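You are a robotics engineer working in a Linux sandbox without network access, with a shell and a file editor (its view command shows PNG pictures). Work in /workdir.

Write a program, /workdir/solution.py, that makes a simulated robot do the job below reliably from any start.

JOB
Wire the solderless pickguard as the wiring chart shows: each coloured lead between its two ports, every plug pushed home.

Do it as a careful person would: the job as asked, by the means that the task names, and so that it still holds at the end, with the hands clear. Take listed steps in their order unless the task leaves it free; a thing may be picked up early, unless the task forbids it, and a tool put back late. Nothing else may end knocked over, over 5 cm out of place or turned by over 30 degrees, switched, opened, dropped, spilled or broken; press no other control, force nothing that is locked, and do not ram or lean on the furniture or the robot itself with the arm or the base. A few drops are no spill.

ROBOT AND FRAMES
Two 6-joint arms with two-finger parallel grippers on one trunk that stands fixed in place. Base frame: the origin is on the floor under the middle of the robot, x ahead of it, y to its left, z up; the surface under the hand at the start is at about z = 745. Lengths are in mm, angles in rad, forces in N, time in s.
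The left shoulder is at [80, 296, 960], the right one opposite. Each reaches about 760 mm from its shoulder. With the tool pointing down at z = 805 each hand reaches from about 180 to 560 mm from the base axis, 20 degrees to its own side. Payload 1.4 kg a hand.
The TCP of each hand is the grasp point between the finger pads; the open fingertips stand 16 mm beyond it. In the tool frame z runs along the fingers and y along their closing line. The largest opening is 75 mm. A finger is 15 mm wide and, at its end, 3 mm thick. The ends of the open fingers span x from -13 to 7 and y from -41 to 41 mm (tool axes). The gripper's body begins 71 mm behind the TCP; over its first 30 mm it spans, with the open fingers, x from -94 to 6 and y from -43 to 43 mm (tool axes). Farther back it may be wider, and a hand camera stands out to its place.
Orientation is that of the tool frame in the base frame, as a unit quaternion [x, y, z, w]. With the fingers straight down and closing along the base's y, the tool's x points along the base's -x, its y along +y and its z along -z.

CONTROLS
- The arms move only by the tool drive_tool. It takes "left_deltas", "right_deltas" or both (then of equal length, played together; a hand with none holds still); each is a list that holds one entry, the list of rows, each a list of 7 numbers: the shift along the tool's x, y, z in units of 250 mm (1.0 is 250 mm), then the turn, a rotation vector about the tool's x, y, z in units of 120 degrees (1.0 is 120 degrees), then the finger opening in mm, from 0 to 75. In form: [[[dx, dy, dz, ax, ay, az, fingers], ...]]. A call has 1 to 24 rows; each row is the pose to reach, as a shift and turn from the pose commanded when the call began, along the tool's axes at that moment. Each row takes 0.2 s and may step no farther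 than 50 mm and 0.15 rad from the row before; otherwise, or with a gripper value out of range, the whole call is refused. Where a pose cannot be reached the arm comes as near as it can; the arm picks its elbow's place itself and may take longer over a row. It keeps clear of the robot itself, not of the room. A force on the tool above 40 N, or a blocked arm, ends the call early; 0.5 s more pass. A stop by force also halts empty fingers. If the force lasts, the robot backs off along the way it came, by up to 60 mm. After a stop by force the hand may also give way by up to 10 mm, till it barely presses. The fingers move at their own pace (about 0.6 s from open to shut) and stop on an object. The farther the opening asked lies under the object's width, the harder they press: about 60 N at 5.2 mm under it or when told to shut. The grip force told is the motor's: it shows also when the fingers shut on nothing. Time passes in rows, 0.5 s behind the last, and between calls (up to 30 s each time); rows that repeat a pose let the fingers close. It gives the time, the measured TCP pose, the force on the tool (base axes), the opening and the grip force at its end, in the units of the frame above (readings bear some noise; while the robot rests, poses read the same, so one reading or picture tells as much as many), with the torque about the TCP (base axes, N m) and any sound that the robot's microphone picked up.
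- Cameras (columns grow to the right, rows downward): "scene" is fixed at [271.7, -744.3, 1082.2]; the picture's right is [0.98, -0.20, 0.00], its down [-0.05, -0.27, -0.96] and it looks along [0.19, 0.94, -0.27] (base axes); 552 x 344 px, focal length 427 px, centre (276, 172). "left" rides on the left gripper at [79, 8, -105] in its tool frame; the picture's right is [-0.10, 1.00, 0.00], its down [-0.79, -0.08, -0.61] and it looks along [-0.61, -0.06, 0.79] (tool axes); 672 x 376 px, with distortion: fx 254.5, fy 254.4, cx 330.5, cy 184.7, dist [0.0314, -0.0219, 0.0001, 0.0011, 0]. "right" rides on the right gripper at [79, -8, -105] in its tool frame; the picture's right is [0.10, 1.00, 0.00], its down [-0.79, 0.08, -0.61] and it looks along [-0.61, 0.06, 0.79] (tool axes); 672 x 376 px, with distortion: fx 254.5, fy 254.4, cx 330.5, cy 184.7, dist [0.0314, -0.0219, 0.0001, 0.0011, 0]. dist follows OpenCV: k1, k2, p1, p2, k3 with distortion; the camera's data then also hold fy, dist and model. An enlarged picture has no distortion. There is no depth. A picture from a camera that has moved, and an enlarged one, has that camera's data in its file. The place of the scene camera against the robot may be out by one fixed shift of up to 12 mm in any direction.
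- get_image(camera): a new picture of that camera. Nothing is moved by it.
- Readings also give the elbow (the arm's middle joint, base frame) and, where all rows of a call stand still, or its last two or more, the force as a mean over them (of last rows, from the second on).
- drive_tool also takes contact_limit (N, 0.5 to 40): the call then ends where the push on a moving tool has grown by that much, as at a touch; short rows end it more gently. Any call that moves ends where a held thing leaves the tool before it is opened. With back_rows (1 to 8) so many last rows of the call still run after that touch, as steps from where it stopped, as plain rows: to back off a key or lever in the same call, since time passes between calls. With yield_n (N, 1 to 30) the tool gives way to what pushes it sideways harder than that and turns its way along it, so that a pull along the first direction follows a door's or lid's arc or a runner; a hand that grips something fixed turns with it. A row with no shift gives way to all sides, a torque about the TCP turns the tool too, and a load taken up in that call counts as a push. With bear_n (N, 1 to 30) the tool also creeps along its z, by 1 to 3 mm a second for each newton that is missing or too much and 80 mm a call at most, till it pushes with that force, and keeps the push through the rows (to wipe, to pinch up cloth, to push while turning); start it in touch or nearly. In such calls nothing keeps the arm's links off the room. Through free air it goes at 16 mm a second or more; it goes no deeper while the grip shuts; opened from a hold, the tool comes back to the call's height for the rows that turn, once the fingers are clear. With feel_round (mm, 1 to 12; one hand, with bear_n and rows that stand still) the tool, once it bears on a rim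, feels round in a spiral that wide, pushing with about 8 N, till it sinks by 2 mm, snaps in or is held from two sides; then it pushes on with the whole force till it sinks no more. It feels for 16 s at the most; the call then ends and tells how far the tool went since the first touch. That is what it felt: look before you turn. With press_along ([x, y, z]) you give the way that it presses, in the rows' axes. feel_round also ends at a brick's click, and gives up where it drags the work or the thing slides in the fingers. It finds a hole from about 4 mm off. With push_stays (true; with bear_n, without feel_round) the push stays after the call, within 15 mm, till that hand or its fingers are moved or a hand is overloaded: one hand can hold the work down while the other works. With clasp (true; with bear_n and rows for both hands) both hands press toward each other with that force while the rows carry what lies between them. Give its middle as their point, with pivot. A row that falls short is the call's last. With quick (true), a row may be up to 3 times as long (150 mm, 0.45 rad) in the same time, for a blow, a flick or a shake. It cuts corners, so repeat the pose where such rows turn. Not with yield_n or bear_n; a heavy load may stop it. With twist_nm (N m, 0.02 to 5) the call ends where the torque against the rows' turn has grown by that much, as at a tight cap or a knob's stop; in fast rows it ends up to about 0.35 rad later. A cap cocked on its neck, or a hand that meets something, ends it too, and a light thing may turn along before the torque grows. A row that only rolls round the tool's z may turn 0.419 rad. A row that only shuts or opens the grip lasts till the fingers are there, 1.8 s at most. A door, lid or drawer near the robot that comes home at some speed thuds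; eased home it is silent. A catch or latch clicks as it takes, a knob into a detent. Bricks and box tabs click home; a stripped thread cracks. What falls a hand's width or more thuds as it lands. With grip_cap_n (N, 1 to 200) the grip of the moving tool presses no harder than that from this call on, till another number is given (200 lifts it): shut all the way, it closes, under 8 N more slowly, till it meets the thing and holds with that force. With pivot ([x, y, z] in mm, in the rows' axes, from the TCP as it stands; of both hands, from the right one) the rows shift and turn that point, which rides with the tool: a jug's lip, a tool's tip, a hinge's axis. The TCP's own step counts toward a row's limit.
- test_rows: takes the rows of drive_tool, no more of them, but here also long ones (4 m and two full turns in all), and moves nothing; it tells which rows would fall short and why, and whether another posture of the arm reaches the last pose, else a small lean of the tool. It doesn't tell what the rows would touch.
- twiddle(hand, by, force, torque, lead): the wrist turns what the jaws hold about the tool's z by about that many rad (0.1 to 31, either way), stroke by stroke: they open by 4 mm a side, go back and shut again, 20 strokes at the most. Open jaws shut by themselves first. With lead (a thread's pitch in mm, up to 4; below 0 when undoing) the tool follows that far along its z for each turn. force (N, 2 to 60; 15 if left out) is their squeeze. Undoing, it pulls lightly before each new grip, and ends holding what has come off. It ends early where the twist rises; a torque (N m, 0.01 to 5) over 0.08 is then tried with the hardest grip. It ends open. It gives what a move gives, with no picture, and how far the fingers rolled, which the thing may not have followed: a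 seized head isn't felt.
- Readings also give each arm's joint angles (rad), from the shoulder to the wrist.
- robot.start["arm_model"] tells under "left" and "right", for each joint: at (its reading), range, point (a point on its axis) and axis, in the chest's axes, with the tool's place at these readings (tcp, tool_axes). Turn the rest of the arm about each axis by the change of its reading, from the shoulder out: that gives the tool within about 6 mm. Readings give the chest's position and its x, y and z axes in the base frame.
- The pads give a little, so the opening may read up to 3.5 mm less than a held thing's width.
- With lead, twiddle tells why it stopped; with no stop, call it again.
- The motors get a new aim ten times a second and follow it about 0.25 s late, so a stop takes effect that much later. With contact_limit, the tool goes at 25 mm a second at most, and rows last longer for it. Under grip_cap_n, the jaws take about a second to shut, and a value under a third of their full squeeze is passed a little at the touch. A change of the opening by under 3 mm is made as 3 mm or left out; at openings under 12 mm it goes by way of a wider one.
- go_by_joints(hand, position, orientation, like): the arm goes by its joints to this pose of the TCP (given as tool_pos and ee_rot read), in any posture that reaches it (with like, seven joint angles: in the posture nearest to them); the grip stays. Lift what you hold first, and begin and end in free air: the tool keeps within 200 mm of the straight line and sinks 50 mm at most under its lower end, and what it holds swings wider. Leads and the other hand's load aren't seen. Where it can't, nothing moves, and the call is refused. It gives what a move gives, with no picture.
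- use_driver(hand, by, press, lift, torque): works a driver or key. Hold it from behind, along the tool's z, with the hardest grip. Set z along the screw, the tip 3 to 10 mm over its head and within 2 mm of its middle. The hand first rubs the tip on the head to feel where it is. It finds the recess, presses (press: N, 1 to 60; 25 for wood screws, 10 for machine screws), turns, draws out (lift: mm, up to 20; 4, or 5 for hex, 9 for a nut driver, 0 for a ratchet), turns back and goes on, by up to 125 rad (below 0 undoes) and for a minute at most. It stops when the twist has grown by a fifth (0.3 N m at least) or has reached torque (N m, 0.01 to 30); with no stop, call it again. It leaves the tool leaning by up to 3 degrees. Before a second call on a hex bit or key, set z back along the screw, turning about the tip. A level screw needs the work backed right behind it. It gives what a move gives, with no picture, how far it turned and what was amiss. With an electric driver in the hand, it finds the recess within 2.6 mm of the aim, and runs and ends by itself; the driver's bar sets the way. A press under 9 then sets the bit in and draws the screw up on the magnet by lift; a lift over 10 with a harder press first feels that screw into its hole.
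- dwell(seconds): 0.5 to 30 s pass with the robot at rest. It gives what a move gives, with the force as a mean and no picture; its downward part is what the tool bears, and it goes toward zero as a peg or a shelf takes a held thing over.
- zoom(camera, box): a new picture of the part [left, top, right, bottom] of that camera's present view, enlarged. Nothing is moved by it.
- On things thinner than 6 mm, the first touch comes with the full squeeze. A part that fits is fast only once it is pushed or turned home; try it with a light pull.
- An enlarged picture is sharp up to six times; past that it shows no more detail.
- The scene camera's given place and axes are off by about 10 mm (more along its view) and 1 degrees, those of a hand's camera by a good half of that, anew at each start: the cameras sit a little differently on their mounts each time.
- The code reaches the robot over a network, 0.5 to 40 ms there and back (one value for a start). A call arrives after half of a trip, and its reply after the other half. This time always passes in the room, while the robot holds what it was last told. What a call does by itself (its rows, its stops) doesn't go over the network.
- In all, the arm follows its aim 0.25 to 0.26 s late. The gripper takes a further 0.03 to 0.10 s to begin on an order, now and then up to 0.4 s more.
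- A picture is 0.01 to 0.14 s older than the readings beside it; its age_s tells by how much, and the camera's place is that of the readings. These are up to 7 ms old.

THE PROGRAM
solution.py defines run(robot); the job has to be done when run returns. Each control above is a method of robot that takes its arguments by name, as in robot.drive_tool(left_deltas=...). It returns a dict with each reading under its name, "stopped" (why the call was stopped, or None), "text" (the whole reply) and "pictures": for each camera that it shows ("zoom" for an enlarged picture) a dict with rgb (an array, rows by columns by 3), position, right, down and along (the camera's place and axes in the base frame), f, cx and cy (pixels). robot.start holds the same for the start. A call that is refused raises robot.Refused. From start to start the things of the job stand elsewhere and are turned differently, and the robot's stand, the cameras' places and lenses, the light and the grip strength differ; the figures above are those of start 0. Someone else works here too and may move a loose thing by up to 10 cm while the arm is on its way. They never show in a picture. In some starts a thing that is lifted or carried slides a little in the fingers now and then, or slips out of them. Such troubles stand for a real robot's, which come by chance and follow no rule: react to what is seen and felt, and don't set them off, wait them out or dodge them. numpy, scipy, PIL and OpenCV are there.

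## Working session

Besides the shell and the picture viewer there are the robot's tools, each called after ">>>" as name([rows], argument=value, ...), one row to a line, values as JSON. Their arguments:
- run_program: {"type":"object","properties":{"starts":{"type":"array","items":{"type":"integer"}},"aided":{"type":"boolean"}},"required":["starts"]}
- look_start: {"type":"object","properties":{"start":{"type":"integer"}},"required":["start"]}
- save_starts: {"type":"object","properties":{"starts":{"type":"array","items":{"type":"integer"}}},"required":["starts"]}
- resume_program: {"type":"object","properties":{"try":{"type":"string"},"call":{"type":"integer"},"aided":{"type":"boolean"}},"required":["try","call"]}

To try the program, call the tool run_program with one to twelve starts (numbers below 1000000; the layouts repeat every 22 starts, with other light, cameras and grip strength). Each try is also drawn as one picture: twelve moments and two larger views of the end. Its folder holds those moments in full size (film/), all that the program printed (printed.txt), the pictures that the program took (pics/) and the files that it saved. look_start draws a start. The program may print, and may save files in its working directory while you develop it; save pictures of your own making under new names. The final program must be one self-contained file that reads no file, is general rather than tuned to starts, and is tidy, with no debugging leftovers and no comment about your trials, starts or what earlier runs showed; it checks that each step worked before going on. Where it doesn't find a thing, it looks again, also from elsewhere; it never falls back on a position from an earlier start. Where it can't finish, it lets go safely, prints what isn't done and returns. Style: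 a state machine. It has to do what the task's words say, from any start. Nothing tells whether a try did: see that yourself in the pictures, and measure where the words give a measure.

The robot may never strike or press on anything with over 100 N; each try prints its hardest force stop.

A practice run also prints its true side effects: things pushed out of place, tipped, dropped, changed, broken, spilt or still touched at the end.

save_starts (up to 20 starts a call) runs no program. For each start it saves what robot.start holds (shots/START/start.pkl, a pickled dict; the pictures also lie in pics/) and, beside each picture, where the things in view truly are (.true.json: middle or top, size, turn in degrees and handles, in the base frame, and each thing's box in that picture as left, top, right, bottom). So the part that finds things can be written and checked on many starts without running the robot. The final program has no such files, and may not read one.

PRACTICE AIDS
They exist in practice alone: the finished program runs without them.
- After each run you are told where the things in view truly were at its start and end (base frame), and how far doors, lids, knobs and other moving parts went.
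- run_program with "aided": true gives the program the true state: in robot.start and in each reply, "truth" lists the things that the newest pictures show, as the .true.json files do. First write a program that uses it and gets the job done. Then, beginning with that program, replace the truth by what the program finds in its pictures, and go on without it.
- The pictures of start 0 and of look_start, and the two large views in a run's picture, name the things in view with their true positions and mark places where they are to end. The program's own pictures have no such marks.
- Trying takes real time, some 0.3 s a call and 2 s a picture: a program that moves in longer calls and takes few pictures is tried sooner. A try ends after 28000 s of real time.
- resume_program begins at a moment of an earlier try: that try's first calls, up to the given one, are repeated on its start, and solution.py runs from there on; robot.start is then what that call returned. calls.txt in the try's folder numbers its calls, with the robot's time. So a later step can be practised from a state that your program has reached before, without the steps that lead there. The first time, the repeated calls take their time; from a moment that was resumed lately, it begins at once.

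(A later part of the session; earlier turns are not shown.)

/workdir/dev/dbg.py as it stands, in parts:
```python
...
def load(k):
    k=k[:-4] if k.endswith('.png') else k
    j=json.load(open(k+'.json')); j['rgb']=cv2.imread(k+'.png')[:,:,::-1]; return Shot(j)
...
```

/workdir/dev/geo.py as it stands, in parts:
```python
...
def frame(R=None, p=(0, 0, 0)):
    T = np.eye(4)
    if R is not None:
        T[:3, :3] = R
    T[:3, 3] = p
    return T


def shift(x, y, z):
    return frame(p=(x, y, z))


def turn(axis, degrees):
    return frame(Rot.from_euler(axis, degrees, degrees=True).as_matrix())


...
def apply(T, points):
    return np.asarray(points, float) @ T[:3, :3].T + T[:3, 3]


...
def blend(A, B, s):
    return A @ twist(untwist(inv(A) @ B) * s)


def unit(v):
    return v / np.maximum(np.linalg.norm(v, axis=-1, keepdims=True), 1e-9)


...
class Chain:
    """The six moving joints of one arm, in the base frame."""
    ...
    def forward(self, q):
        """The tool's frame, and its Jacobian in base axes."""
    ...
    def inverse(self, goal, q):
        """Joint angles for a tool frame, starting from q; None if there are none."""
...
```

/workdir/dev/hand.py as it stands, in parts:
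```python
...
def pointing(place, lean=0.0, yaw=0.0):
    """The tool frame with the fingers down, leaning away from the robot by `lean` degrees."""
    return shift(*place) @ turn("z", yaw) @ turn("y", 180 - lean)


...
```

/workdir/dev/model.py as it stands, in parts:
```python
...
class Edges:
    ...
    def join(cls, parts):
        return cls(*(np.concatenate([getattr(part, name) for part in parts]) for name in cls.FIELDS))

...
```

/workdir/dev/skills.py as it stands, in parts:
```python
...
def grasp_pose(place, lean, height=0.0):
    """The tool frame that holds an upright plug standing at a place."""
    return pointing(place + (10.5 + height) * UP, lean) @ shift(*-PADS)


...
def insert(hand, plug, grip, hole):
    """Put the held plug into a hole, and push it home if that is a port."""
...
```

```bash
cd /workdir/dev; cat skills.py devlog.py dbg.py; cat ../tmp/z.py; cat ../tmp/pl.py
```

```text
from bench import *

# ---------------------------------------------------------------------------
# Moving one plug from hole to hole
# ---------------------------------------------------------------------------

OPEN = 24.0
TRAVEL = 140.0
LEANS = (12, 18, 24, 30, 36)
PADS = np.array([0.5, 0.0, 10.5])
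NOSE_VIEW = (2, 0, 20)


def grasp_pose(place, lean, height=0.0):
    """The tool frame that holds an upright plug standing at a place."""
    return pointing(place + (10.5 + height) * UP, lean) @ shift(*-PADS)


def tilt_of(plug_frame):
    return float(np.degrees(np.arccos(np.clip(plug_frame[2, 2], -1, 1))))


def holds_plug(hand):
    return 9.0 < hand.width < 12.2


def travel(hand, goal, opening=None):
    """Take the empty hand up, across and down to a pose."""
    start = hand.pose
    level = max(TRAVEL, goal[2, 3])
    above = [shift(0, 0, max(0, level - pose[2, 3])) @ pose for pose in (start, goal)]
    if np.linalg.norm(goal[:2, 3] - start[:2, 3]) > 8:
        hand.go(above, opening, pace=35)
        hand.fix()
    hand.go([goal], opening)


def sight_standing(hand, plug):
    """The frame of a plug in its hole, from the last enlarged picture; None if it is not there."""
    camera, fits = hand.pose @ hand.mount, []
    loose = plug.hole in RACK_HOLES
    for yaw in (0, -18, 18) if loose else (0,):
        prior = inv(plug.frame_in(plug.hole) @ turn("z", yaw)) @ camera
        information = doubt(inv(prior), (1.2, 1.2, 0.7) if loose else 0.5, (4, 4, 10) if loose else 2)
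        fits.append(Fit([hand.close], standing_plug, prior, information, (14, 10, 6, 4, 3, 2, 2)))
    best = max(fits, key=lambda fit: fit.good)
    hand.bench.note('standing', hand, fit=best, plug=plug, frame=camera @ inv(best.camera))  # DEV
    return camera @ inv(best.camera) if best.share > 0.3 else None


def sight_held(hand, grip, mm=0.5, degrees=3.0):
    """Fit the held plug's frame in the tool's frame to the last enlarged picture."""
    prior = inv(grip) @ hand.mount
    information = doubt(inv(prior) @ shift(0, 0, 10), (mm, 0.3, mm), (0.5, degrees, 0.5))
    shot = hand.mask(hand.close, 0)
    fit = Fit([shot], held_plug, prior, information, (10, 7, 5, 3, 2, 2))
    hand.bench.note('held', hand, fit=fit, frame=hand.mount @ inv(fit.camera))  # DEV
    return hand.mount @ inv(fit.camera), fit.share


def squared(grip):
    """A plug's frame in the tool's frame as the flat pads leave it."""
    up = unit(grip[:3, 2] * (1, 0, 1))
    side = np.array([0, np.sign(grip[1, 1]), 0])
    return frame(np.c_[np.cross(side, up), side, up], grip[:3, 3] * (1, 0, 1))


def pick(hand, plug, lean):
    """Grip a plug and draw it out of its hole. Returns its frame in the tool's frame."""
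    place = HOLES[plug.hole]
    travel(hand, grasp_pose(place, lean, 34), OPEN)
    hand.fix()
    hand.go([grasp_pose(place, lean, 18)])
    hand.fix(apply(inv(hand.pose), place + 9 * UP))
    standing = sight_standing(hand, plug)
    if standing is None:
        raise Trouble(f"no {plug.colour} plug stands in {plug.hole}")
    goal = grasp_pose(standing[:3, 3], lean)
    hand.go([goal], pace=6)
    for _ in range(5):
        hand.fix()
        if np.abs(goal[:3, 3] - hand.pose[:3, 3]).max() < 1.0:
            break
        hand.nudge(goal)
    hand.grip(0)
    if not holds_plug(hand):
        raise Trouble(f"the fingers did not close on the {plug.colour} plug")
    hand.fix(NOSE_VIEW, keep=False)
    grip = squared(inv(hand.pose) @ frame(plug.frame_in(plug.hole)[:3, :3], standing[:3, 3]))
    for rise in (17, 6, 6) if plug.hole in PORTS else (11,):
        hand.by(rise * UP, pace=3)
        if hand.heard("pop"):
            break
    plug.hole = None
    hand.fix(NOSE_VIEW)
    return sight_held(hand, grip)[0]


def carry_path(bench, start, goal):
    """Places for a held plug on its way, with its nose clear of all that stands there."""
    n = int(np.linalg.norm((goal - start)[:2]) / 8) + 2
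    places = np.linspace(start, goal, n)
    need = bench.clear_height(places) + NOSE + 8
    apart = np.linalg.norm(places[:, None, :2] - places[:, :2], axis=2)
    places[:, 2] = np.maximum(places[:, 2], (need - 1.0 * apart).max(1))
    return [*places, goal]


def carry(hand, plug, grip, hole):
    goal = plug.frame_in(hole, NOSE + 8)
    path = carry_path(hand.bench, (hand.pose @ grip)[:3, 3], goal[:3, 3])
    hand.go([frame(goal[:3, :3], place) @ inv(grip) for place in path], pace=12)
    hand.fix()


def line_up(hand, plug, grip, hole):
    """Bring the nose just over the hole."""
    for attempt in range(10):
        hand.nudge(plug.frame_in(hole, NOSE + 2.2) @ inv(grip))
        hand.fix(NOSE_VIEW)
        grip = sight_held(hand, grip, mm=0.15)[0]
        miss = apply(hand.pose @ grip, -NOSE * UP) - HOLES[hole]
        hand.bench.note('line', hand, miss=miss, tilt=tilt_of(hand.pose @ grip))  # DEV
        if np.abs(miss[:2]).max() < 0.45 + 0.04 * attempt and 0.2 < miss[2] < 3.6:
            break
    return grip, miss[2]


def insert(hand, plug, grip, hole):
    """Put the held plug into a hole, and push it home if that is a port."""
    for _ in range(6):
        grip, gap = line_up(hand, plug, grip, hole)
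        before, depth = hand.force[2], gap + (15 if hole in PORTS else NOSE + 2.5)
        hand.by(-depth * UP, pace=1.5)
        while hole in PORTS and not hand.heard("snap") and hand.force[2] - before < 21 and depth < 30:
            hand.by(-3 * UP, pace=1.5)
            depth += 3
        snapped = hand.heard("snap")
        hand.bench.note('push', hand, depth=depth - gap, force=hand.force[2] - before, snapped=snapped)  # DEV
        if hole in PORTS:
            hand.by((depth - gap - NOSE - 1) * UP, pace=4)
        hand.fix(NOSE_VIEW, keep=False)
        out = (hand.pose @ grip)[2, 3] - HOLES[hole][2]
        hand.bench.note('sunk', hand, out=out, off=(hand.pose @ grip)[:3, 3] - HOLES[hole])  # DEV
        if snapped or (hole in RACK_HOLES and out < 2.5):
            plug.hole = hole
            return
        hand.go([plug.frame_in(hole, NOSE + 5) @ inv(grip)], pace=4)
    raise Trouble(f"the {plug.colour} plug does not go into {hole}")


def release(hand):
    hand.grip(OPEN)
    hand.by(24 * UP, pace=8)


def best_reach(hands, holes, current=None):
    """The hand and the lean that reach all the holes with room to spare."""
    options = []
    for hand in hands:
        for lean in LEANS:
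            poses = [grasp_pose(HOLES[hole], lean, height) for hole in holes for height in (0, TRAVEL - 20 - HOLES[hole][2])]
            if all(hand.room(shift(12, 0, 0) @ pose) > 0.15 for pose in poses):
                far = max(np.linalg.norm(hand.reading_for(pose)[:2, 3] - hand.chain.points[0, :2]) for pose in poses)
                options.append((lean + far / 10 - 8 * (hand is current), hand, lean))
                break
    if not options:
        raise Trouble(f"neither hand reaches {' and '.join(holes)}")
    return min(options, key=lambda option: option[0])[1:]


def rest(hand):
    """Take a hand up and out of the other's way."""
    up = hand.read.copy()
    up[2, 3] = max(up[2, 3], 900)
    hand.go_read([up, pointing((280, 400 * hand.side, 970), 5)], pace=40)
"""development logging"""
from skills import *
import pickle,time
np.set_printoptions(precision=2,suppress=True,linewidth=220)
class Spy:
    def __init__(s,robot): s.r=robot; s.start=robot.start; s.Refused=robot.Refused; s.n=0; s.z=-1; s.last=robot.start
    def __getattr__(s,k):
        f=getattr(s.r,k)
        def g(**kw):
            r=f(**kw); s.n+=1; s.last=r if 't' in r else s.last
            if k=='zoom': s.z+=1; r['pictures']['zoom']['index']=s.z
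            return r
        return g
class Log:
    def __init__(s,spy): s.spy=spy; s.ev=[]; s.f=open('notes.txt','w')
    def say(s,*a): print(f"{s.spy.n} t{s.spy.last['t']}",*a,file=s.f,flush=True)
    def __call__(s,kind,hand=None,**k):
        e=dict(kind=kind,n=s.spy.n); fit=k.pop('fit',None); plug=k.pop('plug',None)
        if hand is not None: e.update(hand=hand.name,mount=hand.mount,width=hand.width,read=hand.read)
        if fit is not None: e.update(camera=fit.camera,share=fit.share,count=fit.count,pics=[t.shot.picture.get('index') for t in getattr(fit,'traces',[])],plugs=[(p.colour,p.facing,p.hole) for p in hand.bench.plugs])
        if plug is not None: e['plug']=(plug.colour,plug.facing,plug.hole)
        h=hand.name[0] if hand else ''
        if kind=='drive':
            ex=[l for l in hand.text.split('\n') if not l.startswith(('left_','right_','chest','t:','left joints','right joints'))]
            if ex or hand.stopped: s.say(h,'drive',ex,hand.stopped,'F',hand.force,'w',hand.width)
            return
        e.update(k); s.ev.append(e)
        if kind=='fix':
            T=fit.camera@inv(hand.mount); P=k['prior']@inv(hand.mount)
            s.say(h,'  fix',T[:3,3],'jump',T[:3,3]-P[:3,3],'%.1f deg share %.2f'%(angle(T,P),fit.share),fit.count,e['pics'],'w',hand.width)
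        elif 'frame' in k:
            F=k['frame']; s.say(h,'   ',kind,e.get('plug',''),F[:3,3],'up',np.degrees(F[:3,2][:2]),'yaw %.0f'%np.degrees(np.arctan2(F[1,0],F[0,0])),'share %.2f'%fit.share,fit.count,e['pics'])
        elif fit is not None: s.say(h,kind,fit.camera[:3,3],'share %.2f'%fit.share,fit.count,e['pics'])
        else: s.say(h,'    ',kind,*[f'{a}={np.round(b,2) if isinstance(b,(float,np.ndarray)) else b}' for a,b in k.items()])
    def save(s): pickle.dump(s.ev,open('log.pkl','wb'))
def setup(robot):
    robot=Spy(robot); bench=Bench(); log=bench.note=Log(robot)
    hands=[Hand(robot,n,bench) for n in ('left','right')]
    for c,y in zip('yellow blue white red orange black green purple'.split(),RACK_ROWS):
        bench.plugs+=[Plug(c,1,f'rack -80 {y:+d}'),Plug(c,-1,f'rack +80 {y:+d}')]
    fits=[]
    for h in hands: h.go_read([pointing((300,h.side*400,975),5)],pace=40)
    for h in hands:
        h.go_read([pointing((320,h.side*110,975),5)],pace=40); h.calibrate(); sh=h.mask(h.shot(),3); f=find_board(sh,bench); log('board',h,fit=f); fits.append(f)
    B=[h.read@h.mount@inv(f.camera) for h,f in zip(hands,fits)]
    mid=np.mean([b[:3,3] for b in B],0); yaw=np.mean([np.degrees(np.arctan2(b[1,0],b[0,0])) for b in B])
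    bench.base=inv(shift(*mid)@turn('z',yaw))
    for h,f in zip(hands,fits): h.learn(f.camera@inv(h.mount))
    for h in hands: rest(h)
    return robot,bench,hands,log
def overview(hand,y=0,x=-20,z=150):
    travel(hand,pointing((x,y,z),0),75); hand.fix(); s=hand.shot((20,0,90),2); hand.bench.note.say('OVERVIEW',s.picture['index'])
def scene(robot,bench,p,zoom=3):
    c=robot.start['pictures']['scene']
    d=apply(inv(bench.base),p)-c['position'];u=c['cx']+c['f']*d@c['right']/(d@c['along']);v=c['cy']+c['f']*d@c['down']/(d@c['along']);w,h=276/zoom,172/zoom
    u=np.clip(u,w,552-w);v=np.clip(v,h,344-h)
    r=robot.zoom(camera='scene',box=[int(u-w),int(v-h),int(u+w),int(v+h)]); bench.note.say('SCENE',r['pictures']['zoom']['index']); return r
from vision import *
import json,pickle,glob
np.set_printoptions(precision=2,suppress=True,linewidth=220)
def load(k):
    k=k[:-4] if k.endswith('.png') else k
    j=json.load(open(k+'.json')); j['rgb']=cv2.imread(k+'.png')[:,:,::-1]; return Shot(j)
def overlay(fit,name,sc=2):
    ims=[];o=0
    for t in fit.traces:
        im=cv2.resize(t.shot.rgb[:,:,::-1],None,fx=sc,fy=sc,interpolation=cv2.INTER_CUBIC)
        g=((fit.clear>.1)&(np.abs(fit.miss)<.9))[o:o+len(t)];o+=len(t)
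        for p,k in zip(t.pixels,g): cv2.circle(im,tuple((p*sc+(sc-1)/2).round().astype(int)),1,(0,255,0) if k else (0,0,255),-1)
        ims.append(im)
    cv2.imwrite(name,np.vstack(ims))
def nominal(h):
    s=1 if h=='left' else -1
    r=unit(np.array([-.097*s,.995,0]));a=unit(np.array([-.609,-.0594*s,.791]));r=unit(r-a*(r@a))
    return frame(np.array([r,np.cross(a,r),a]).T,[79.3,7.8*s,-104.8])
import sys,glob,cv2,numpy as np
# usage: z.py run cols scale idx...   (zoom ordinals)
run=glob.glob(f'/workdir/runs/{sys.argv[1]}*')[0]; cols=int(sys.argv[2]); sc=float(sys.argv[3])
fs=sorted(glob.glob(run+'/pics/*_zoom.png'),key=lambda f:int(f.split('/')[-1].split('_')[0]))
ims=[]
for i in sys.argv[4:]:
    im=cv2.imread(fs[int(i)]); im=cv2.resize(im,(int(672*sc),int(378*sc)),interpolation=cv2.INTER_AREA if sc<1 else cv2.INTER_CUBIC); cv2.putText(im,i,(5,18),0,.6,(0,255,255),2); ims.append(im)
while len(ims)%cols: ims.append(ims[0]*0)
cv2.imwrite('/workdir/tmp/m.png',np.vstack([np.hstack(ims[k:k+cols]) for k in range(0,len(ims),cols)]))
import sys,heapq; sys.path.insert(0,'/workdir/dev')
from model import *
def need(pa,fa,pb,fb,r):
    a=pa+BOOT*(fa,1,1); b=pb+BOOT*(fb,1,1); dx=(b[0]-a[0])*fa; rho=np.hypot(*(b-a)[1:]); h1=0. if fb!=fa else np.pi
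    best=1e9
    for s0 in(1,-1):
        for s1 in (1,-1):
            c0=np.array([0,s0*r]); c1=np.array([dx,rho])+s1*r*np.array([-np.sin(h1),np.cos(h1)]); d=c1-c0; D=np.linalg.norm(d); k=(s0-s1)*r
            if D<=abs(k): continue
            L=np.sqrt(D*D-k*k); th=np.arctan2(d[1],d[0])+np.arctan2(k,L)
            best=min(best,L+r*((s0*th+1e-6)%(2*np.pi)+(s1*(h1-th)+1e-6)%(2*np.pi)))
    return best
CH=dict(white=('NECK','SELECTOR N'),yellow=('MIDDLE','SELECTOR M'),red=('BRIDGE','SELECTOR B'),blue=('SELECTOR OUT','VOLUME IN'),green=('VOLUME TONE','TREBLE IN'),orange=('TREBLE OUT','BASS'),purple=('VOLUME OUT','JACK SIG'),black=('BATTERY','JACK 9V'))
def plan(start,goal,taken,r):
    q=[(0,start,[])];seen=set();out={}
    while q:
        c,s,p=heapq.heappop(q)
        if s in seen: continue
        seen.add(s)
        if set(s)==set(goal): out[s]=p
        for i,f in enumerate((1,-1)):
            for h in HOLES:
                if h in taken or h in s: continue
                n=max(need(HOLES[h]+(0,0,z),f,HOLES[s[1-i]],-f,r) for z in (0,13))
                if n<148.5:
                    t=(h,s[1]) if i==0 else (s[0],h); heapq.heappush(q,(c+1+n/1000,t,p+[f"{'ab'[i]}>{h}({n:.0f})"]))
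    return out
if __name__=='__main__':
  rows=dict(zip('yellow blue white red orange black green purple'.split(),RACK_ROWS))
  for r in (6,10):
    print('r',r); pos={c:(f'rack -80 {y:+d}',f'rack +80 {y:+d}') for c,y in rows.items()}
    for c in 'orange black green purple yellow blue red white'.split():
        o=plan(pos[c],CH[c],{h for k,v in pos.items() if k!=c for h in v},r)
        for s,p in o.items(): print('  ',c,len(p),' '.join(p))
        pos[c]=CH[c]
```

```bash
cd /workdir; python3 tmp/z.py 013 3 0.9 13 15 17 19 21 25 26 27 30 28 29 33 31 32 36 34 35; cat runs/013_start0/printed.txt | head -40
```

```text
15 141 [ 0.9 -0.1 -1.7] [('blue plug', [349.0, 288.0, 793.0], 0.0, 1), ('blue plug', [500.0, 288.0, 758.0], 180.0, 1)]
30 138 [ 0.3 -0.5 -1.4] [('blue plug', [366.0, 287.0, 825.0], 0.0, 1), ('blue plug', [502.0, 288.0, 759.0], -180.0, 13)]
45 136 [-1.8 -0.1 -0.9] [('blue plug', [390.0, 286.0, 854.0], 0.0, 1), ('blue plug', [509.0, 288.0, 760.0], -178.0, 56)]
60 134 [-3.  -0.6 -1.3] [('blue plug', [419.0, 287.0, 876.0], 0.0, 1), ('blue plug', [510.0, 288.0, 759.0], -177.0, 70)]
64 140 [-1.2 -0.5 -0.7] [('blue plug', [425.0, 287.0, 885.0], 0.0, 1), ('blue plug', [495.0, 288.0, 759.0], -176.0, 79)]
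66 150 [ 0.3 -0.3 -1.1] [('blue plug', [424.0, 287.0, 893.0], 0.0, 1), ('blue plug', [477.0, 288.0, 762.0], 178.0, 85)]
68 165 [-0.1 -0.1 -1.2] [('blue plug', [423.0, 288.0, 911.0], 0.0, 1), ('blue plug', [467.0, 288.0, 777.0], 163.0, 88)]
70 185 [ 0.3  0.6 -0.3] [('blue plug', [421.0, 288.0, 930.0], 0.0, 2), ('blue plug', [461.0, 288.0, 796.0], 157.0, 90)]
P1 [ 406.45   33.15 1070.04]
[('blue plug', [408.0, 43.0, 1064.0], -94.0, 21), ('blue plug', [412.0, 10.0, 935.0], -116.0, 91)]
[('blue plug', [408.0, 43.0, 1065.0], -94.0, 21), ('blue plug', [411.0, 9.0, 935.0], -131.0, 91)]
[('blue plug', [408.0, 43.0, 1065.0], -94.0, 21), ('blue plug', [411.0, 9.0, 935.0], -131.0, 91)]
[('blue plug', [408.0, 43.0, 1065.0], -94.0, 21), ('blue plug', [411.0, 9.0, 935.0], -131.0, 91)]
[('blue plug', [408.0, 43.0, 1064.0], -94.0, 21), ('blue plug', [411.0, 9.0, 935.0], -131.0, 91)]
90 29 [('blue plug', [408.0, 43.0, 1065.0], -94.0, 21), ('blue plug', [411.0, 9.0, 935.0], -131.0, 91)]
60 32 [('blue plug', [408.0, 43.0, 1065.0], -94.0, 21), ('blue plug', [411.0, 9.0, 935.0], -131.0, 91)]
30 35 [('blue plug', [408.0, 43.0, 1065.0], -94.0, 21), ('blue plug', [411.0, 9.0, 935.0], -131.0, 91)]
```

View /workdir/tmp/m.png

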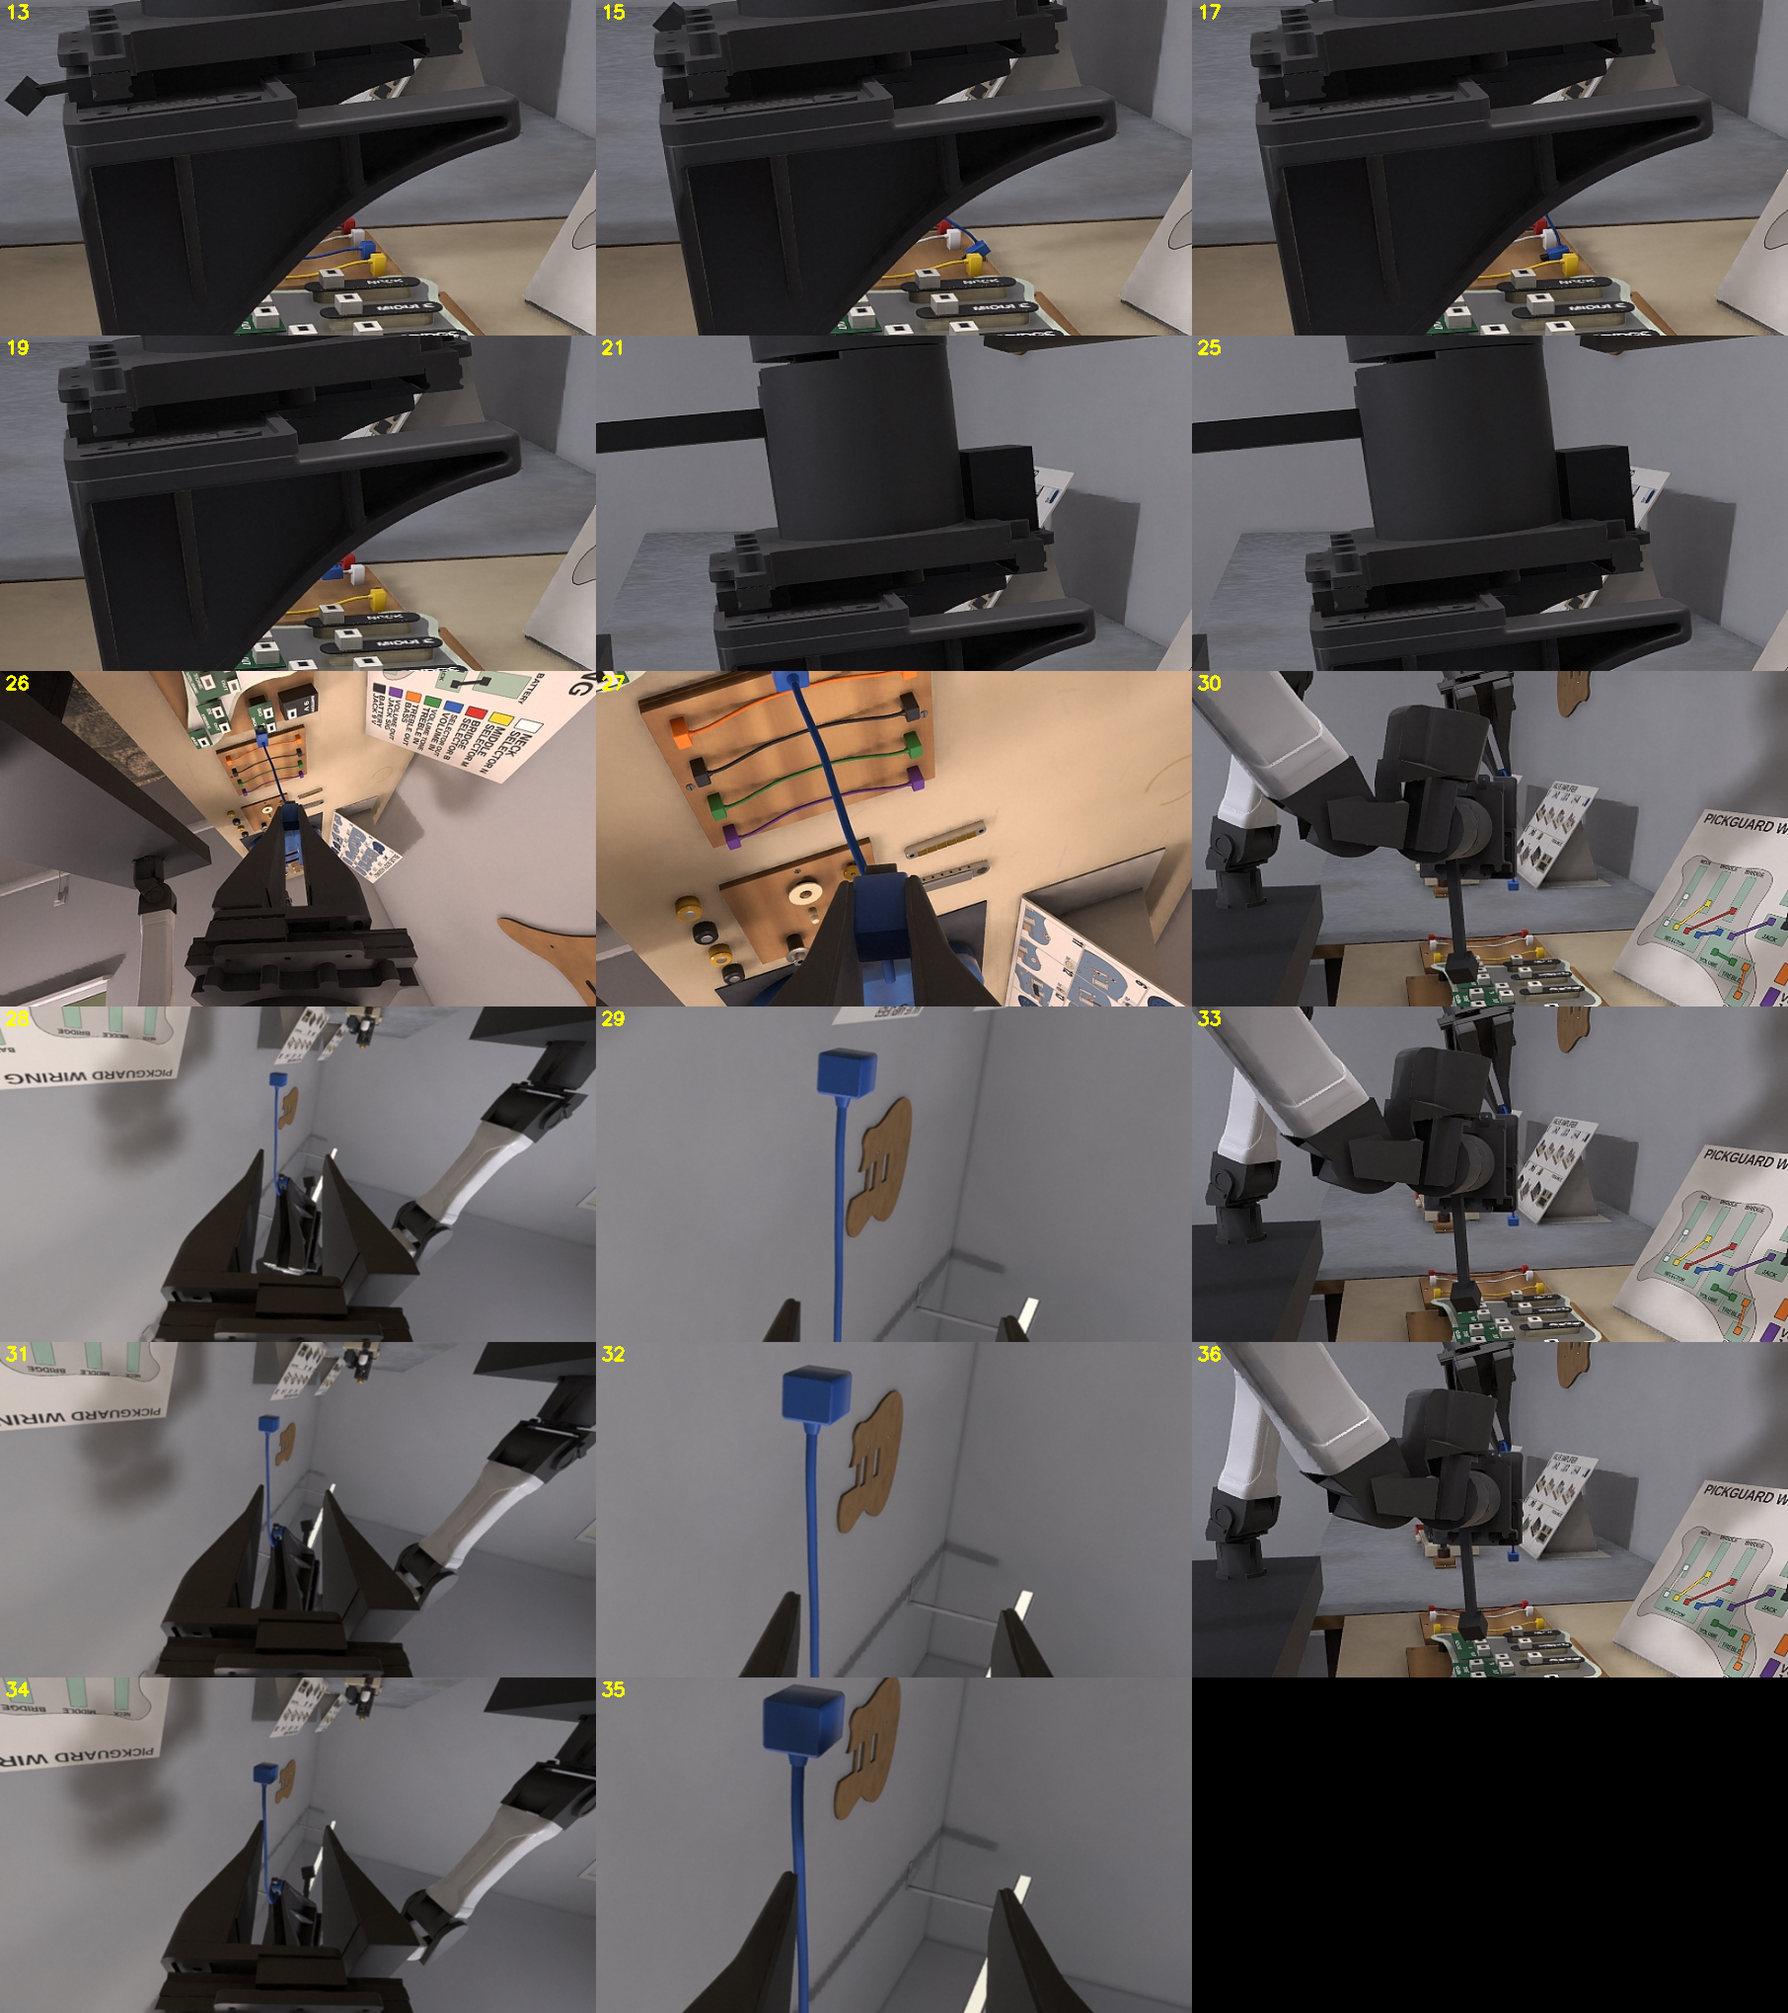

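View /workdir/start0/pics/000_scene.png

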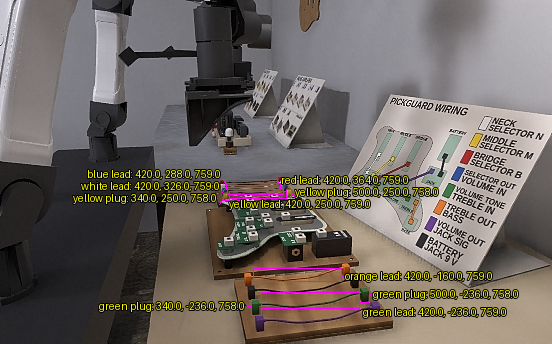

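```bash
cd /workdir; cat > tmp/ik2.py <<'E'
import sys,pickle; sys.path.insert(0,'/workdir/dev')
from skills import *
np.set_printoptions(precision=2,suppress=True,linewidth=220)
st=pickle.load(open('shots/0/start.pkl','rb'))
C={n:Chain(st['arm_model'][n],st) for n in('left','right')}
q0={n:np.array(st[n+'_joint angles'])[C[n].used] for n in C}
def ik(n,T):
    c=C[n]; q=q0[n]; A=c.forward(q)[0]
    for s in (.33,.66,1):
        r=c.inverse(blend(A,T,s),q); q=r if r is not None else q
    return r
def room(n,T): return C[n].room(ik(n,T))
if __name__=='__main__':
  print(C['right'].low,C['right'].high); print(C['right'].points,C['right'].tool)
  for x in (300,380,450):
   for y in (0,80,-60):
    for z in (935,1000,1080):
      print(x,y,z,' | '.join(f'yaw{yaw}: '+' '.join('%5.2f'%room('right',pointing((x,y,z),l,yaw)) for l in (90,100,110,120)) for yaw in (45,70,90)))
E
python3 tmp/ik2.py
```

```text
[-2.58 -1.54  0.03 -1.54  0.03 -2.06] [3.02 2.06 3.05 1.54 3.11 2.06]
[[  59.88 -300.12  919.3 ]
 [  74.09 -286.03  960.2 ]
 [ 133.51 -227.15 1210.6 ]
 [ 312.58  -49.73 1218.9 ]
 [ 340.79  -21.64 1145.1 ]
 [ 312.78  -49.23 1109.6 ]] [[ -1.    -0.    -0.   268.68]
 [ -0.     1.     0.01 -48.51]
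 [  0.     0.01  -1.   978.6 ]
 [  0.     0.     0.     1.  ]]
300 0 935 yaw45:  0.03 -1.00 -1.00 -1.00 | yaw70:  0.05 -1.00 -1.00 -1.00 | yaw90:  0.13 -1.00 -1.00 -1.00
300 0 1000 yaw45:  0.27  0.03 -1.00 -1.00 | yaw70:  0.31 -1.00 -1.00 -1.00 | yaw90:  0.46 -1.00 -1.00 -1.00
300 0 1080 yaw45:  0.49  0.35  0.14 -1.00 | yaw70:  0.53  0.39  0.05 -1.00 | yaw90:  0.47  0.28 -1.00 -1.00
300 80 935 yaw45:  0.16 -1.00 -1.00 -1.00 | yaw70:  0.15 -1.00 -1.00 -1.00 | yaw90:  0.22 -1.00 -1.00 -1.00
300 80 1000 yaw45:  0.50  0.08 -1.00 -1.00 | yaw70:  0.50  0.08 -1.00 -1.00 | yaw90:  0.52  0.03 -1.00 -1.00
300 80 1080 yaw45:  0.71  0.51  0.10 -1.00 | yaw70:  0.70  0.51  0.10 -1.00 | yaw90:  0.69  0.41 -1.00 -1.00
300 -60 935 yaw45: -1.00 -1.00 -1.00 -1.00 | yaw70:  0.00 -1.00 -1.00 -1.00 | yaw90:  0.08 -1.00 -1.00 -1.00
300 -60 1000 yaw45:  0.12  0.00 -1.00 -1.00 | yaw70:  0.20 -1.00 -1.00 -1.00 | yaw90:  0.26 -1.00 -1.00 -1.00
300 -60 1080 yaw45:  0.39  0.23  0.11 -1.00 | yaw70:  0.45  0.29 -1.00 -1.00 | yaw90:  0.26 -1.00 -1.00 -1.00
380 0 935 yaw45:  0.12 -1.00 -1.00 -1.00 | yaw70:  0.18 -1.00 -1.00 -1.00 | yaw90:  0.27 -1.00 -1.00 -1.00
380 0 1000 yaw45:  0.46  0.08 -1.00 -1.00 | yaw70:  0.51  0.03 -1.00 -1.00 | yaw90:  0.36 -1.00 -1.00 -1.00
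380 0 1080 yaw45:  0.65  0.52  0.12 -1.00 | yaw70:  0.74  0.44 -1.00 -1.00 | yaw90:  0.36  0.19 -1.00 -1.00
380 80 935 yaw45:  0.24 -1.00 -1.00 -1.00 | yaw70:  0.27 -1.00 -1.00 -1.00 | yaw90:  0.36 -1.00 -1.00 -1.00
380 80 1000 yaw45:  0.53  0.16 -1.00 -1.00 | yaw70:  0.55  0.15 -1.00 -1.00 | yaw90:  0.55  0.09 -1.00 -1.00
380 80 1080 yaw45:  0.86  0.52  0.16 -1.00 | yaw70:  0.89  0.50  0.12 -1.00 | yaw90:  0.55  0.40 -1.00 -1.00
380 -60 935 yaw45:  0.06 -1.00 -1.00 -1.00 | yaw70:  0.13 -1.00 -1.00 -1.00 | yaw90:  0.19 -1.00 -1.00 -1.00
380 -60 1000 yaw45:  0.32  0.04 -1.00 -1.00 | yaw70:  0.47 -1.00 -1.00 -1.00 | yaw90:  0.19 -1.00 -1.00 -1.00
380 -60 1080 yaw45:  0.54  0.40  0.12 -1.00 | yaw70:  0.62  0.37 -1.00 -1.00 | yaw90:  0.19 -1.00 -1.00 -1.00
450 0 935 yaw45:  0.23 -1.00 -1.00 -1.00 | yaw70:  0.31 -1.00 -1.00 -1.00 | yaw90:  0.30 -1.00 -1.00 -1.00
450 0 1000 yaw45:  0.53  0.15 -1.00 -1.00 | yaw70:  0.57  0.12 -1.00 -1.00 | yaw90:  0.30 -1.00 -1.00 -1.00
450 0 1080 yaw45:  0.84  0.52  0.15 -1.00 | yaw70:  0.72  0.45  0.02 -1.00 | yaw90:  0.30  0.20 -1.00 -1.00
450 80 935 yaw45:  0.34  0.01 -1.00 -1.00 | yaw70:  0.39  0.03 -1.00 -1.00 | yaw90:  0.47 -1.00 -1.00 -1.00
450 80 1000 yaw45:  0.59  0.24 -1.00 -1.00 | yaw70:  0.63  0.24 -1.00 -1.00 | yaw90:  0.47  0.18 -1.00 -1.00
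450 80 1080 yaw45:  0.91  0.56  0.22 -1.00 | yaw70:  0.91  0.54  0.17 -1.00 | yaw90:  0.47  0.44  0.00 -1.00
450 -60 935 yaw45:  0.17 -1.00 -1.00 -1.00 | yaw70:  0.26 -1.00 -1.00 -1.00 | yaw90:  0.15 -1.00 -1.00 -1.00
450 -60 1000 yaw45:  0.51  0.09 -1.00 -1.00 | yaw70:  0.55  0.01 -1.00 -1.00 | yaw90:  0.15 -1.00 -1.00 -1.00
450 -60 1080 yaw45:  0.74  0.50  0.10 -1.00 | yaw70:  0.56  0.36 -1.00 -1.00 | yaw90:  0.15 -1.00 -1.00 -1.00
```

```bash
cd /workdir; cat > tmp/ik3.py <<'E'
from ik2 import *
for x in (400,460):
  for y in (0,50):
    for z in (1040,1090,1140,1190):
      print(x,y,z,'catch',' | '.join(f'{yaw}: '+' '.join('%5.2f'%room('right',pointing((x,y,z),l,yaw)) for l in (100,110,120)) for yaw in (45,60)),
       '  hold',' | '.join(f'{yaw}: '+' '.join('%5.2f'%room('left',pointing((x+20,y+25,z+120),l,yaw)) for l in (30,45,60,75)) for yaw in (-70,-90,-110)))
# least lean that reaches a port place (left hand), at heights 0 and 40
print('   y: '+' '.join('%3d'%y for y in range(-160,161,20)))
for x in (270,320,370,410,430,450,490,534):
    row=[]
    for y in range(-160,161,20):
        row.append(next((l for l in range(-8,45,4) if all(room('left',shift(10,0,0)@grasp_pose(np.array([x,y,796.]),l,h))>0.1 for h in (0,35))),99))
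    print(x,'  '+' '.join('%3d'%v for v in row))
E
cd tmp; python3 ik3.py
```

```text
Traceback (most recent call last):
  File "/workdir/tmp/ik3.py", line 1, in <module>
    from ik2 import *
  File "/workdir/tmp/ik2.py", line 4, in <module>
    st=pickle.load(open('shots/0/start.pkl','rb'))
                   ~~~~^^^^^^^^^^^^^^^^^^^^^^^^^^
FileNotFoundError: [Errno 2] No such file or directory: 'shots/0/start.pkl'
```

```bash
cd /workdir; python3 tmp/ik3.py
```

```text
400 0 1040 catch 45:  0.31 -1.00 -1.00 | 60:  0.29 -1.00 -1.00   hold -70: -1.00 -1.00  0.66  0.76 | -90: -1.00 -1.00  0.16  0.39 | -110: -1.00 -1.00 -1.00 -1.00
400 0 1090 catch 45:  0.57  0.18 -1.00 | 60:  0.54  0.12 -1.00   hold -70: -1.00 -1.00  0.37  0.76 | -90: -1.00 -1.00 -1.00  0.39 | -110: -1.00 -1.00 -1.00 -1.00
400 0 1140 catch 45:  0.74  0.43  0.05 | 60:  0.76  0.37 -1.00   hold -70: -1.00 -1.00 -1.00  0.76 | -90: -1.00 -1.00 -1.00 -1.00 | -110: -1.00 -1.00 -1.00 -1.00
400 0 1190 catch 45:  0.91  0.66  0.29 | 60:  0.95  0.59  0.22   hold -70: -1.00 -1.00 -1.00 -1.00 | -90: -1.00 -1.00 -1.00 -1.00 | -110: -1.00 -1.00 -1.00 -1.00
400 50 1040 catch 45:  0.33 -1.00 -1.00 | 60:  0.32 -1.00 -1.00   hold -70: -1.00  0.06  0.59  0.63 | -90: -1.00 -1.00 -1.00  0.30 | -110: -1.00 -1.00 -1.00 -1.00
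400 50 1090 catch 45:  0.57  0.20 -1.00 | 60:  0.55  0.17 -1.00   hold -70: -1.00 -1.00  0.31  0.63 | -90: -1.00 -1.00 -1.00  0.22 | -110: -1.00 -1.00 -1.00 -1.00
400 50 1140 catch 45:  0.79  0.43  0.07 | 60:  0.77  0.40  0.04   hold -70: -1.00 -1.00 -1.00  0.63 | -90: -1.00 -1.00 -1.00 -1.00 | -110: -1.00 -1.00 -1.00 -1.00
400 50 1190 catch 45:  1.00  0.65  0.29 | 60:  0.98  0.61  0.26   hold -70: -1.00 -1.00 -1.00 -1.00 | -90: -1.00 -1.00 -1.00 -1.00 | -110: -1.00 -1.00 -1.00 -1.00
460 0 1040 catch 45:  0.34 -1.00 -1.00 | 60:  0.32 -1.00 -1.00   hold -70: -1.00 -1.00  0.51  0.70 | -90: -1.00 -1.00 -1.00  0.35 | -110: -1.00 -1.00 -1.00 -1.00
460 0 1090 catch 45:  0.57  0.20 -1.00 | 60:  0.54  0.15 -1.00   hold -70: -1.00 -1.00 -1.00  0.70 | -90: -1.00 -1.00 -1.00 -1.00 | -110: -1.00 -1.00 -1.00 -1.00
460 0 1140 catch 45:  0.78  0.42  0.07 | 60:  0.74  0.36  0.00   hold -70: -1.00 -1.00 -1.00  0.40 | -90: -1.00 -1.00 -1.00 -1.00 | -110: -1.00 -1.00 -1.00 -1.00
460 0 1190 catch 45:  0.99  0.63  0.29 | 60:  0.95  0.56  0.21   hold -70: -1.00 -1.00 -1.00 -1.00 | -90: -1.00 -1.00 -1.00 -1.00 | -110: -1.00 -1.00 -1.00 -1.00
460 50 1040 catch 45:  0.38  0.04 -1.00 | 60:  0.37  0.02 -1.00   hold -70: -1.00 -1.00  0.46  0.59 | -90: -1.00 -1.00 -1.00  0.25 | -110: -1.00 -1.00 -1.00 -1.00
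460 50 1090 catch 45:  0.59  0.24 -1.00 | 60:  0.57  0.21 -1.00   hold -70: -1.00 -1.00 -1.00  0.59 | -90: -1.00 -1.00 -1.00 -1.00 | -110: -1.00 -1.00 -1.00 -1.00
460 50 1140 catch 45:  0.79  0.45  0.12 | 60:  0.77  0.41  0.07   hold -70: -1.00 -1.00 -1.00  0.52 | -90: -1.00 -1.00 -1.00 -1.00 | -110: -1.00 -1.00 -1.00 -1.00
460 50 1190 catch 45:  0.99  0.65  0.32 | 60:  0.97  0.61  0.27   hold -70: -1.00 -1.00 -1.00 -1.00 | -90: -1.00 -1.00 -1.00 -1.00 | -110: -1.00 -1.00 -1.00 -1.00
   y: -160 -140 -120 -100 -80 -60 -40 -20   0  20  40  60  80 100 120 140 160
270     8   4  -4  -8  -8  -8  -8  -8  -8  -8  -8  -8  -8  -8  -8  -8  -8
320    20  12   4   0  -4  -8  -8  -8  -8  -8  -8  -8  -8  -8  -8  -8  -8
370    28  20  16  12   4   0   0  -4  -8  -8  -8  -8  -8  -8  -8  -8  -8
410    36  28  24  20  12   8   4   4   0  -4  -4  -8  -8  -8  -8  -8  -8
430    40  32  28  24  20  12   8   8   4   0   0  -4  -4  -8  -8  -8  -8
450    44  36  32  28  24  20  16  12   8   4   4   0   0  -4  -4  -4  -8
490    99  44  40  36  32  28  24  20  16  12  12   8   4   4   4   0   0
534    99  99  99  44  40  36  32  28  24  24  20  16  16  12  12  12   8
```

```bash
cd /workdir; cat > tmp/ik4.py <<'E'
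from ik2 import *
from scipy.optimize import minimize
def gripf(lean,facing=1): return inv(grasp_pose(np.zeros(3),lean))@turn('z',90-90*facing)
def hanging(P):
    d=P[:3,0]; th=np.arccos(-d[2]); out=unit(d*(1,1,0))
    boot=apply(P,BOOT)+42*np.sin(th/2)*out-(CORD-42*(1-np.cos(th/2)))*UP
    R=Rot.from_rotvec(th*unit(np.cross(d,-UP))).as_matrix()@P[:3,:3]@np.diag([-1,-1,1])
    return frame(R,boot-R@BOOT)
def cfg(v,lh,f,lc):
    H=pointing(v[:3]*100,v[3]*30,v[4]*30)@turn('z',v[5]*30); P=H@gripf(lh,f); Q=hanging(P); return H,P,Q,Q@inv(gripf(lc))
def score(v,f,lc,lhs,show=False):
    r=[]
    for lh in lhs:
        H,P,Q,Cc=cfg(v,lh,f,lc); az=np.degrees(np.arctan2(Cc[1,2],Cc[0,2]))
        r+=[room('left',H),room('right',Cc),room('right',Cc@shift(0,0,-60)),room('right',shift(0,0,-20)@Cc),room('right',frame(p=Cc[:3,3])@turn('z',12)@frame(Cc[:3,:3])),(50-np.degrees(np.arcsin(P[2,0])))/50+.1]
        if show: print(lh,'H',H[:3,3],'C',Cc[:3,3],'az %.0f'%az,'exit',P[:3,0],np.array(r[-6:]))
    return min(r)+0.02*np.mean(r)
if __name__=='__main__':
  rng=np.random.default_rng(0)
  for f,lc,lhs,v0 in ((1,14,(20,),[4.2,.6,12,2.2,-2.3,-.5]),(1,18,(20,),[4.2,.6,12.3,2.3,-2.3,-.5]),(-1,5,(20,),[4.0,1.0,11.5,0,1.5,0])):
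    best=np.array(v0,float); sb=score(best,f,lc,lhs)
    for it in range(260):
        v=best+rng.normal(size=6)*(.5 if sb<-.5 else .2); s=score(v,f,lc,lhs)
        if s>sb: best,sb=v,s
    print(f,lc,best*[100,100,100,30,30,30],sb); score(best,f,lc,(12,20,30),True)
E
time python3 tmp/ik4.py
```

```text
1 14 [ 452.39   96.98 1325.52   75.92  -15.66   66.45] 0.7183371629725991
12 H [ 452.39   96.98 1325.52] C [ 454.62   50.17 1186.32] az 22 exit [ 0.04 -0.94  0.33] [0.7  0.81 0.72 0.73 0.84 0.72]
20 H [ 452.39   96.98 1325.52] C [ 460.9    49.72 1185.18] az 33 exit [ 0.17 -0.94  0.28] [0.7  0.83 0.77 0.75 0.84 0.77]
30 H [ 452.39   96.98 1325.52] C [ 468.34   50.54 1183.6 ] az 44 exit [ 0.33 -0.92  0.21] [0.7  0.83 0.77 0.75 0.81 0.85]
1 18 [ 453.72 -153.76 1390.87  123.5   -11.44  -89.79] 0.8605004310746522
12 H [ 453.72 -153.76 1390.87] C [ 466.76 -120.99 1253.07] az 12 exit [0.36 0.92 0.12] [0.84 0.97 0.8  0.89 1.   0.96]
20 H [ 453.72 -153.76 1390.87] C [ 471.34 -120.74 1254.85] az 4 exit [0.46 0.86 0.19] [0.84 0.93 0.85 0.85 0.99 0.88]
30 H [ 453.72 -153.76 1390.87] C [ 477.3  -121.39 1257.04] az -7 exit [0.58 0.77 0.28] [0.84 0.78 0.65 0.75 0.95 0.78]
-1 5 [ 628.06  104.03 1251.48  105.42    2.09   40.65] 0.9652091942027554
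12 H [ 628.06  104.03 1251.48] C [ 627.2   121.57 1095.02] az 12 exit [-0.03  0.64 -0.77] [1.   0.86 0.92 0.92 1.   2.11]
20 H [ 628.06  104.03 1251.48] C [ 623.28  120.08 1095.05] az 15 exit [-0.16  0.61 -0.78] [1.   0.94 0.95 1.01 1.06 2.12]
30 H [ 628.06  104.03 1251.48] C [ 618.56  117.83 1095.47] az 19 exit [-0.33  0.55 -0.77] [1.   1.03 0.93 1.05 1.09 2.1 ]
real	0m16.225s
user	0m16.260s
sys	0m0.063s
```

```bash
cd /workdir; cat > tmp/ik5.py <<'E'
from ik4 import *
S=np.array([(0,0,8,9),(-10,0,-15,16),(-25,0,-45,26),(-60,0,-58,24)]+[(x,y,-86,19) for x in(-80,-45,-10) for y in(-38,0,38)]+[(-44,0,z,40) for z in(-125,-165,-205,-240)]+[(10,0,-125,10),(45,0,-115,10),(79,0,-105,16)],float)
def clear(A,B): return (np.linalg.norm(apply(A,S[:,:3])[:,None]-apply(B,S[:,:3]),axis=2)-S[:,3][:,None]-S[:,3]).min()
def plugf(v): return shift(*v[:3]*100)@turn('z',v[3]*30)@turn('y',-v[4]*30)@turn('x',v[5]*30)
def score(v,f,lhs,lcs,show=False):
    P=plugf(v); Q=hanging(P); r=[(1400-P[2,3])/200+.2,(50-v[4]*30)/50+.2]
    Hs=[P@inv(gripf(l,f)) for l in lhs]; Cs=[Q@inv(gripf(l)) for l in lcs]
    r+=[room('left',H) for H in Hs]+[room('right',c@shift(0,0,-b)) for c in Cs for b in (0,70)]
    r+=[min(clear(H,c@shift(0,0,-b)) for H in Hs for c in Cs for b in (0,70))/80]
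    if show: print('Q',Q[:3,3],'az %.0f'%np.degrees(np.arctan2(-Q[1,2],-Q[0,2])),np.array(r))
    return min(r)+0.02*np.mean(r)
if __name__=='__main__':
  rng=np.random.default_rng(0)
  for f,lhs,lcs,v0 in ((1,(8,36),(10,32),[4.5,.6,13.3,-2.4,.5,2.2]),(-1,(12,30),(8,24),[5,.6,13.3,-2.8,0,2.2]),(-1,(12,30),(8,24),[5,.3,13,3,-1,-3])):
    best=np.array(v0,float); sb=score(best,f,lhs,lcs)
    for it in range(400):
        v=best+rng.normal(size=6)*(.5 if sb<-.5 else .15); s=score(v,f,lhs,lcs)
        if s>sb: best,sb=v,s
    print(f,best*[100,100,100,30,30,30],sb); score(best,f,lhs,lcs,True)
E
time python3 tmp/ik5.py
```

```text
1 [ 517.18  271.16 1351.27  -71.4    12.68   73.08] 0.3719377784605532
Q [ 528.62  237.18 1217.09] az 36 [0.44 0.95 0.36 0.81 0.62 1.14 0.68 0.36 0.47]
-1 [ 566.95  273.54 1288.07  -86.17   -7.84   66.07] 0.4712751704226021
Q [ 569.01  242.78 1147.21] az 28 [0.76 1.36 0.54 0.46 0.46 1.04 0.75 0.46 0.48]
-1 [ 581.54  119.94 1320.47  105.73  -31.86  -77.16] 0.23501428329756963
Q [ 574.62  144.51 1169.07] az 3 [0.6  1.84 0.55 1.06 0.67 0.56 0.59 0.29 0.22]
real	0m34.450s
user	0m34.578s
sys	0m0.052s
```

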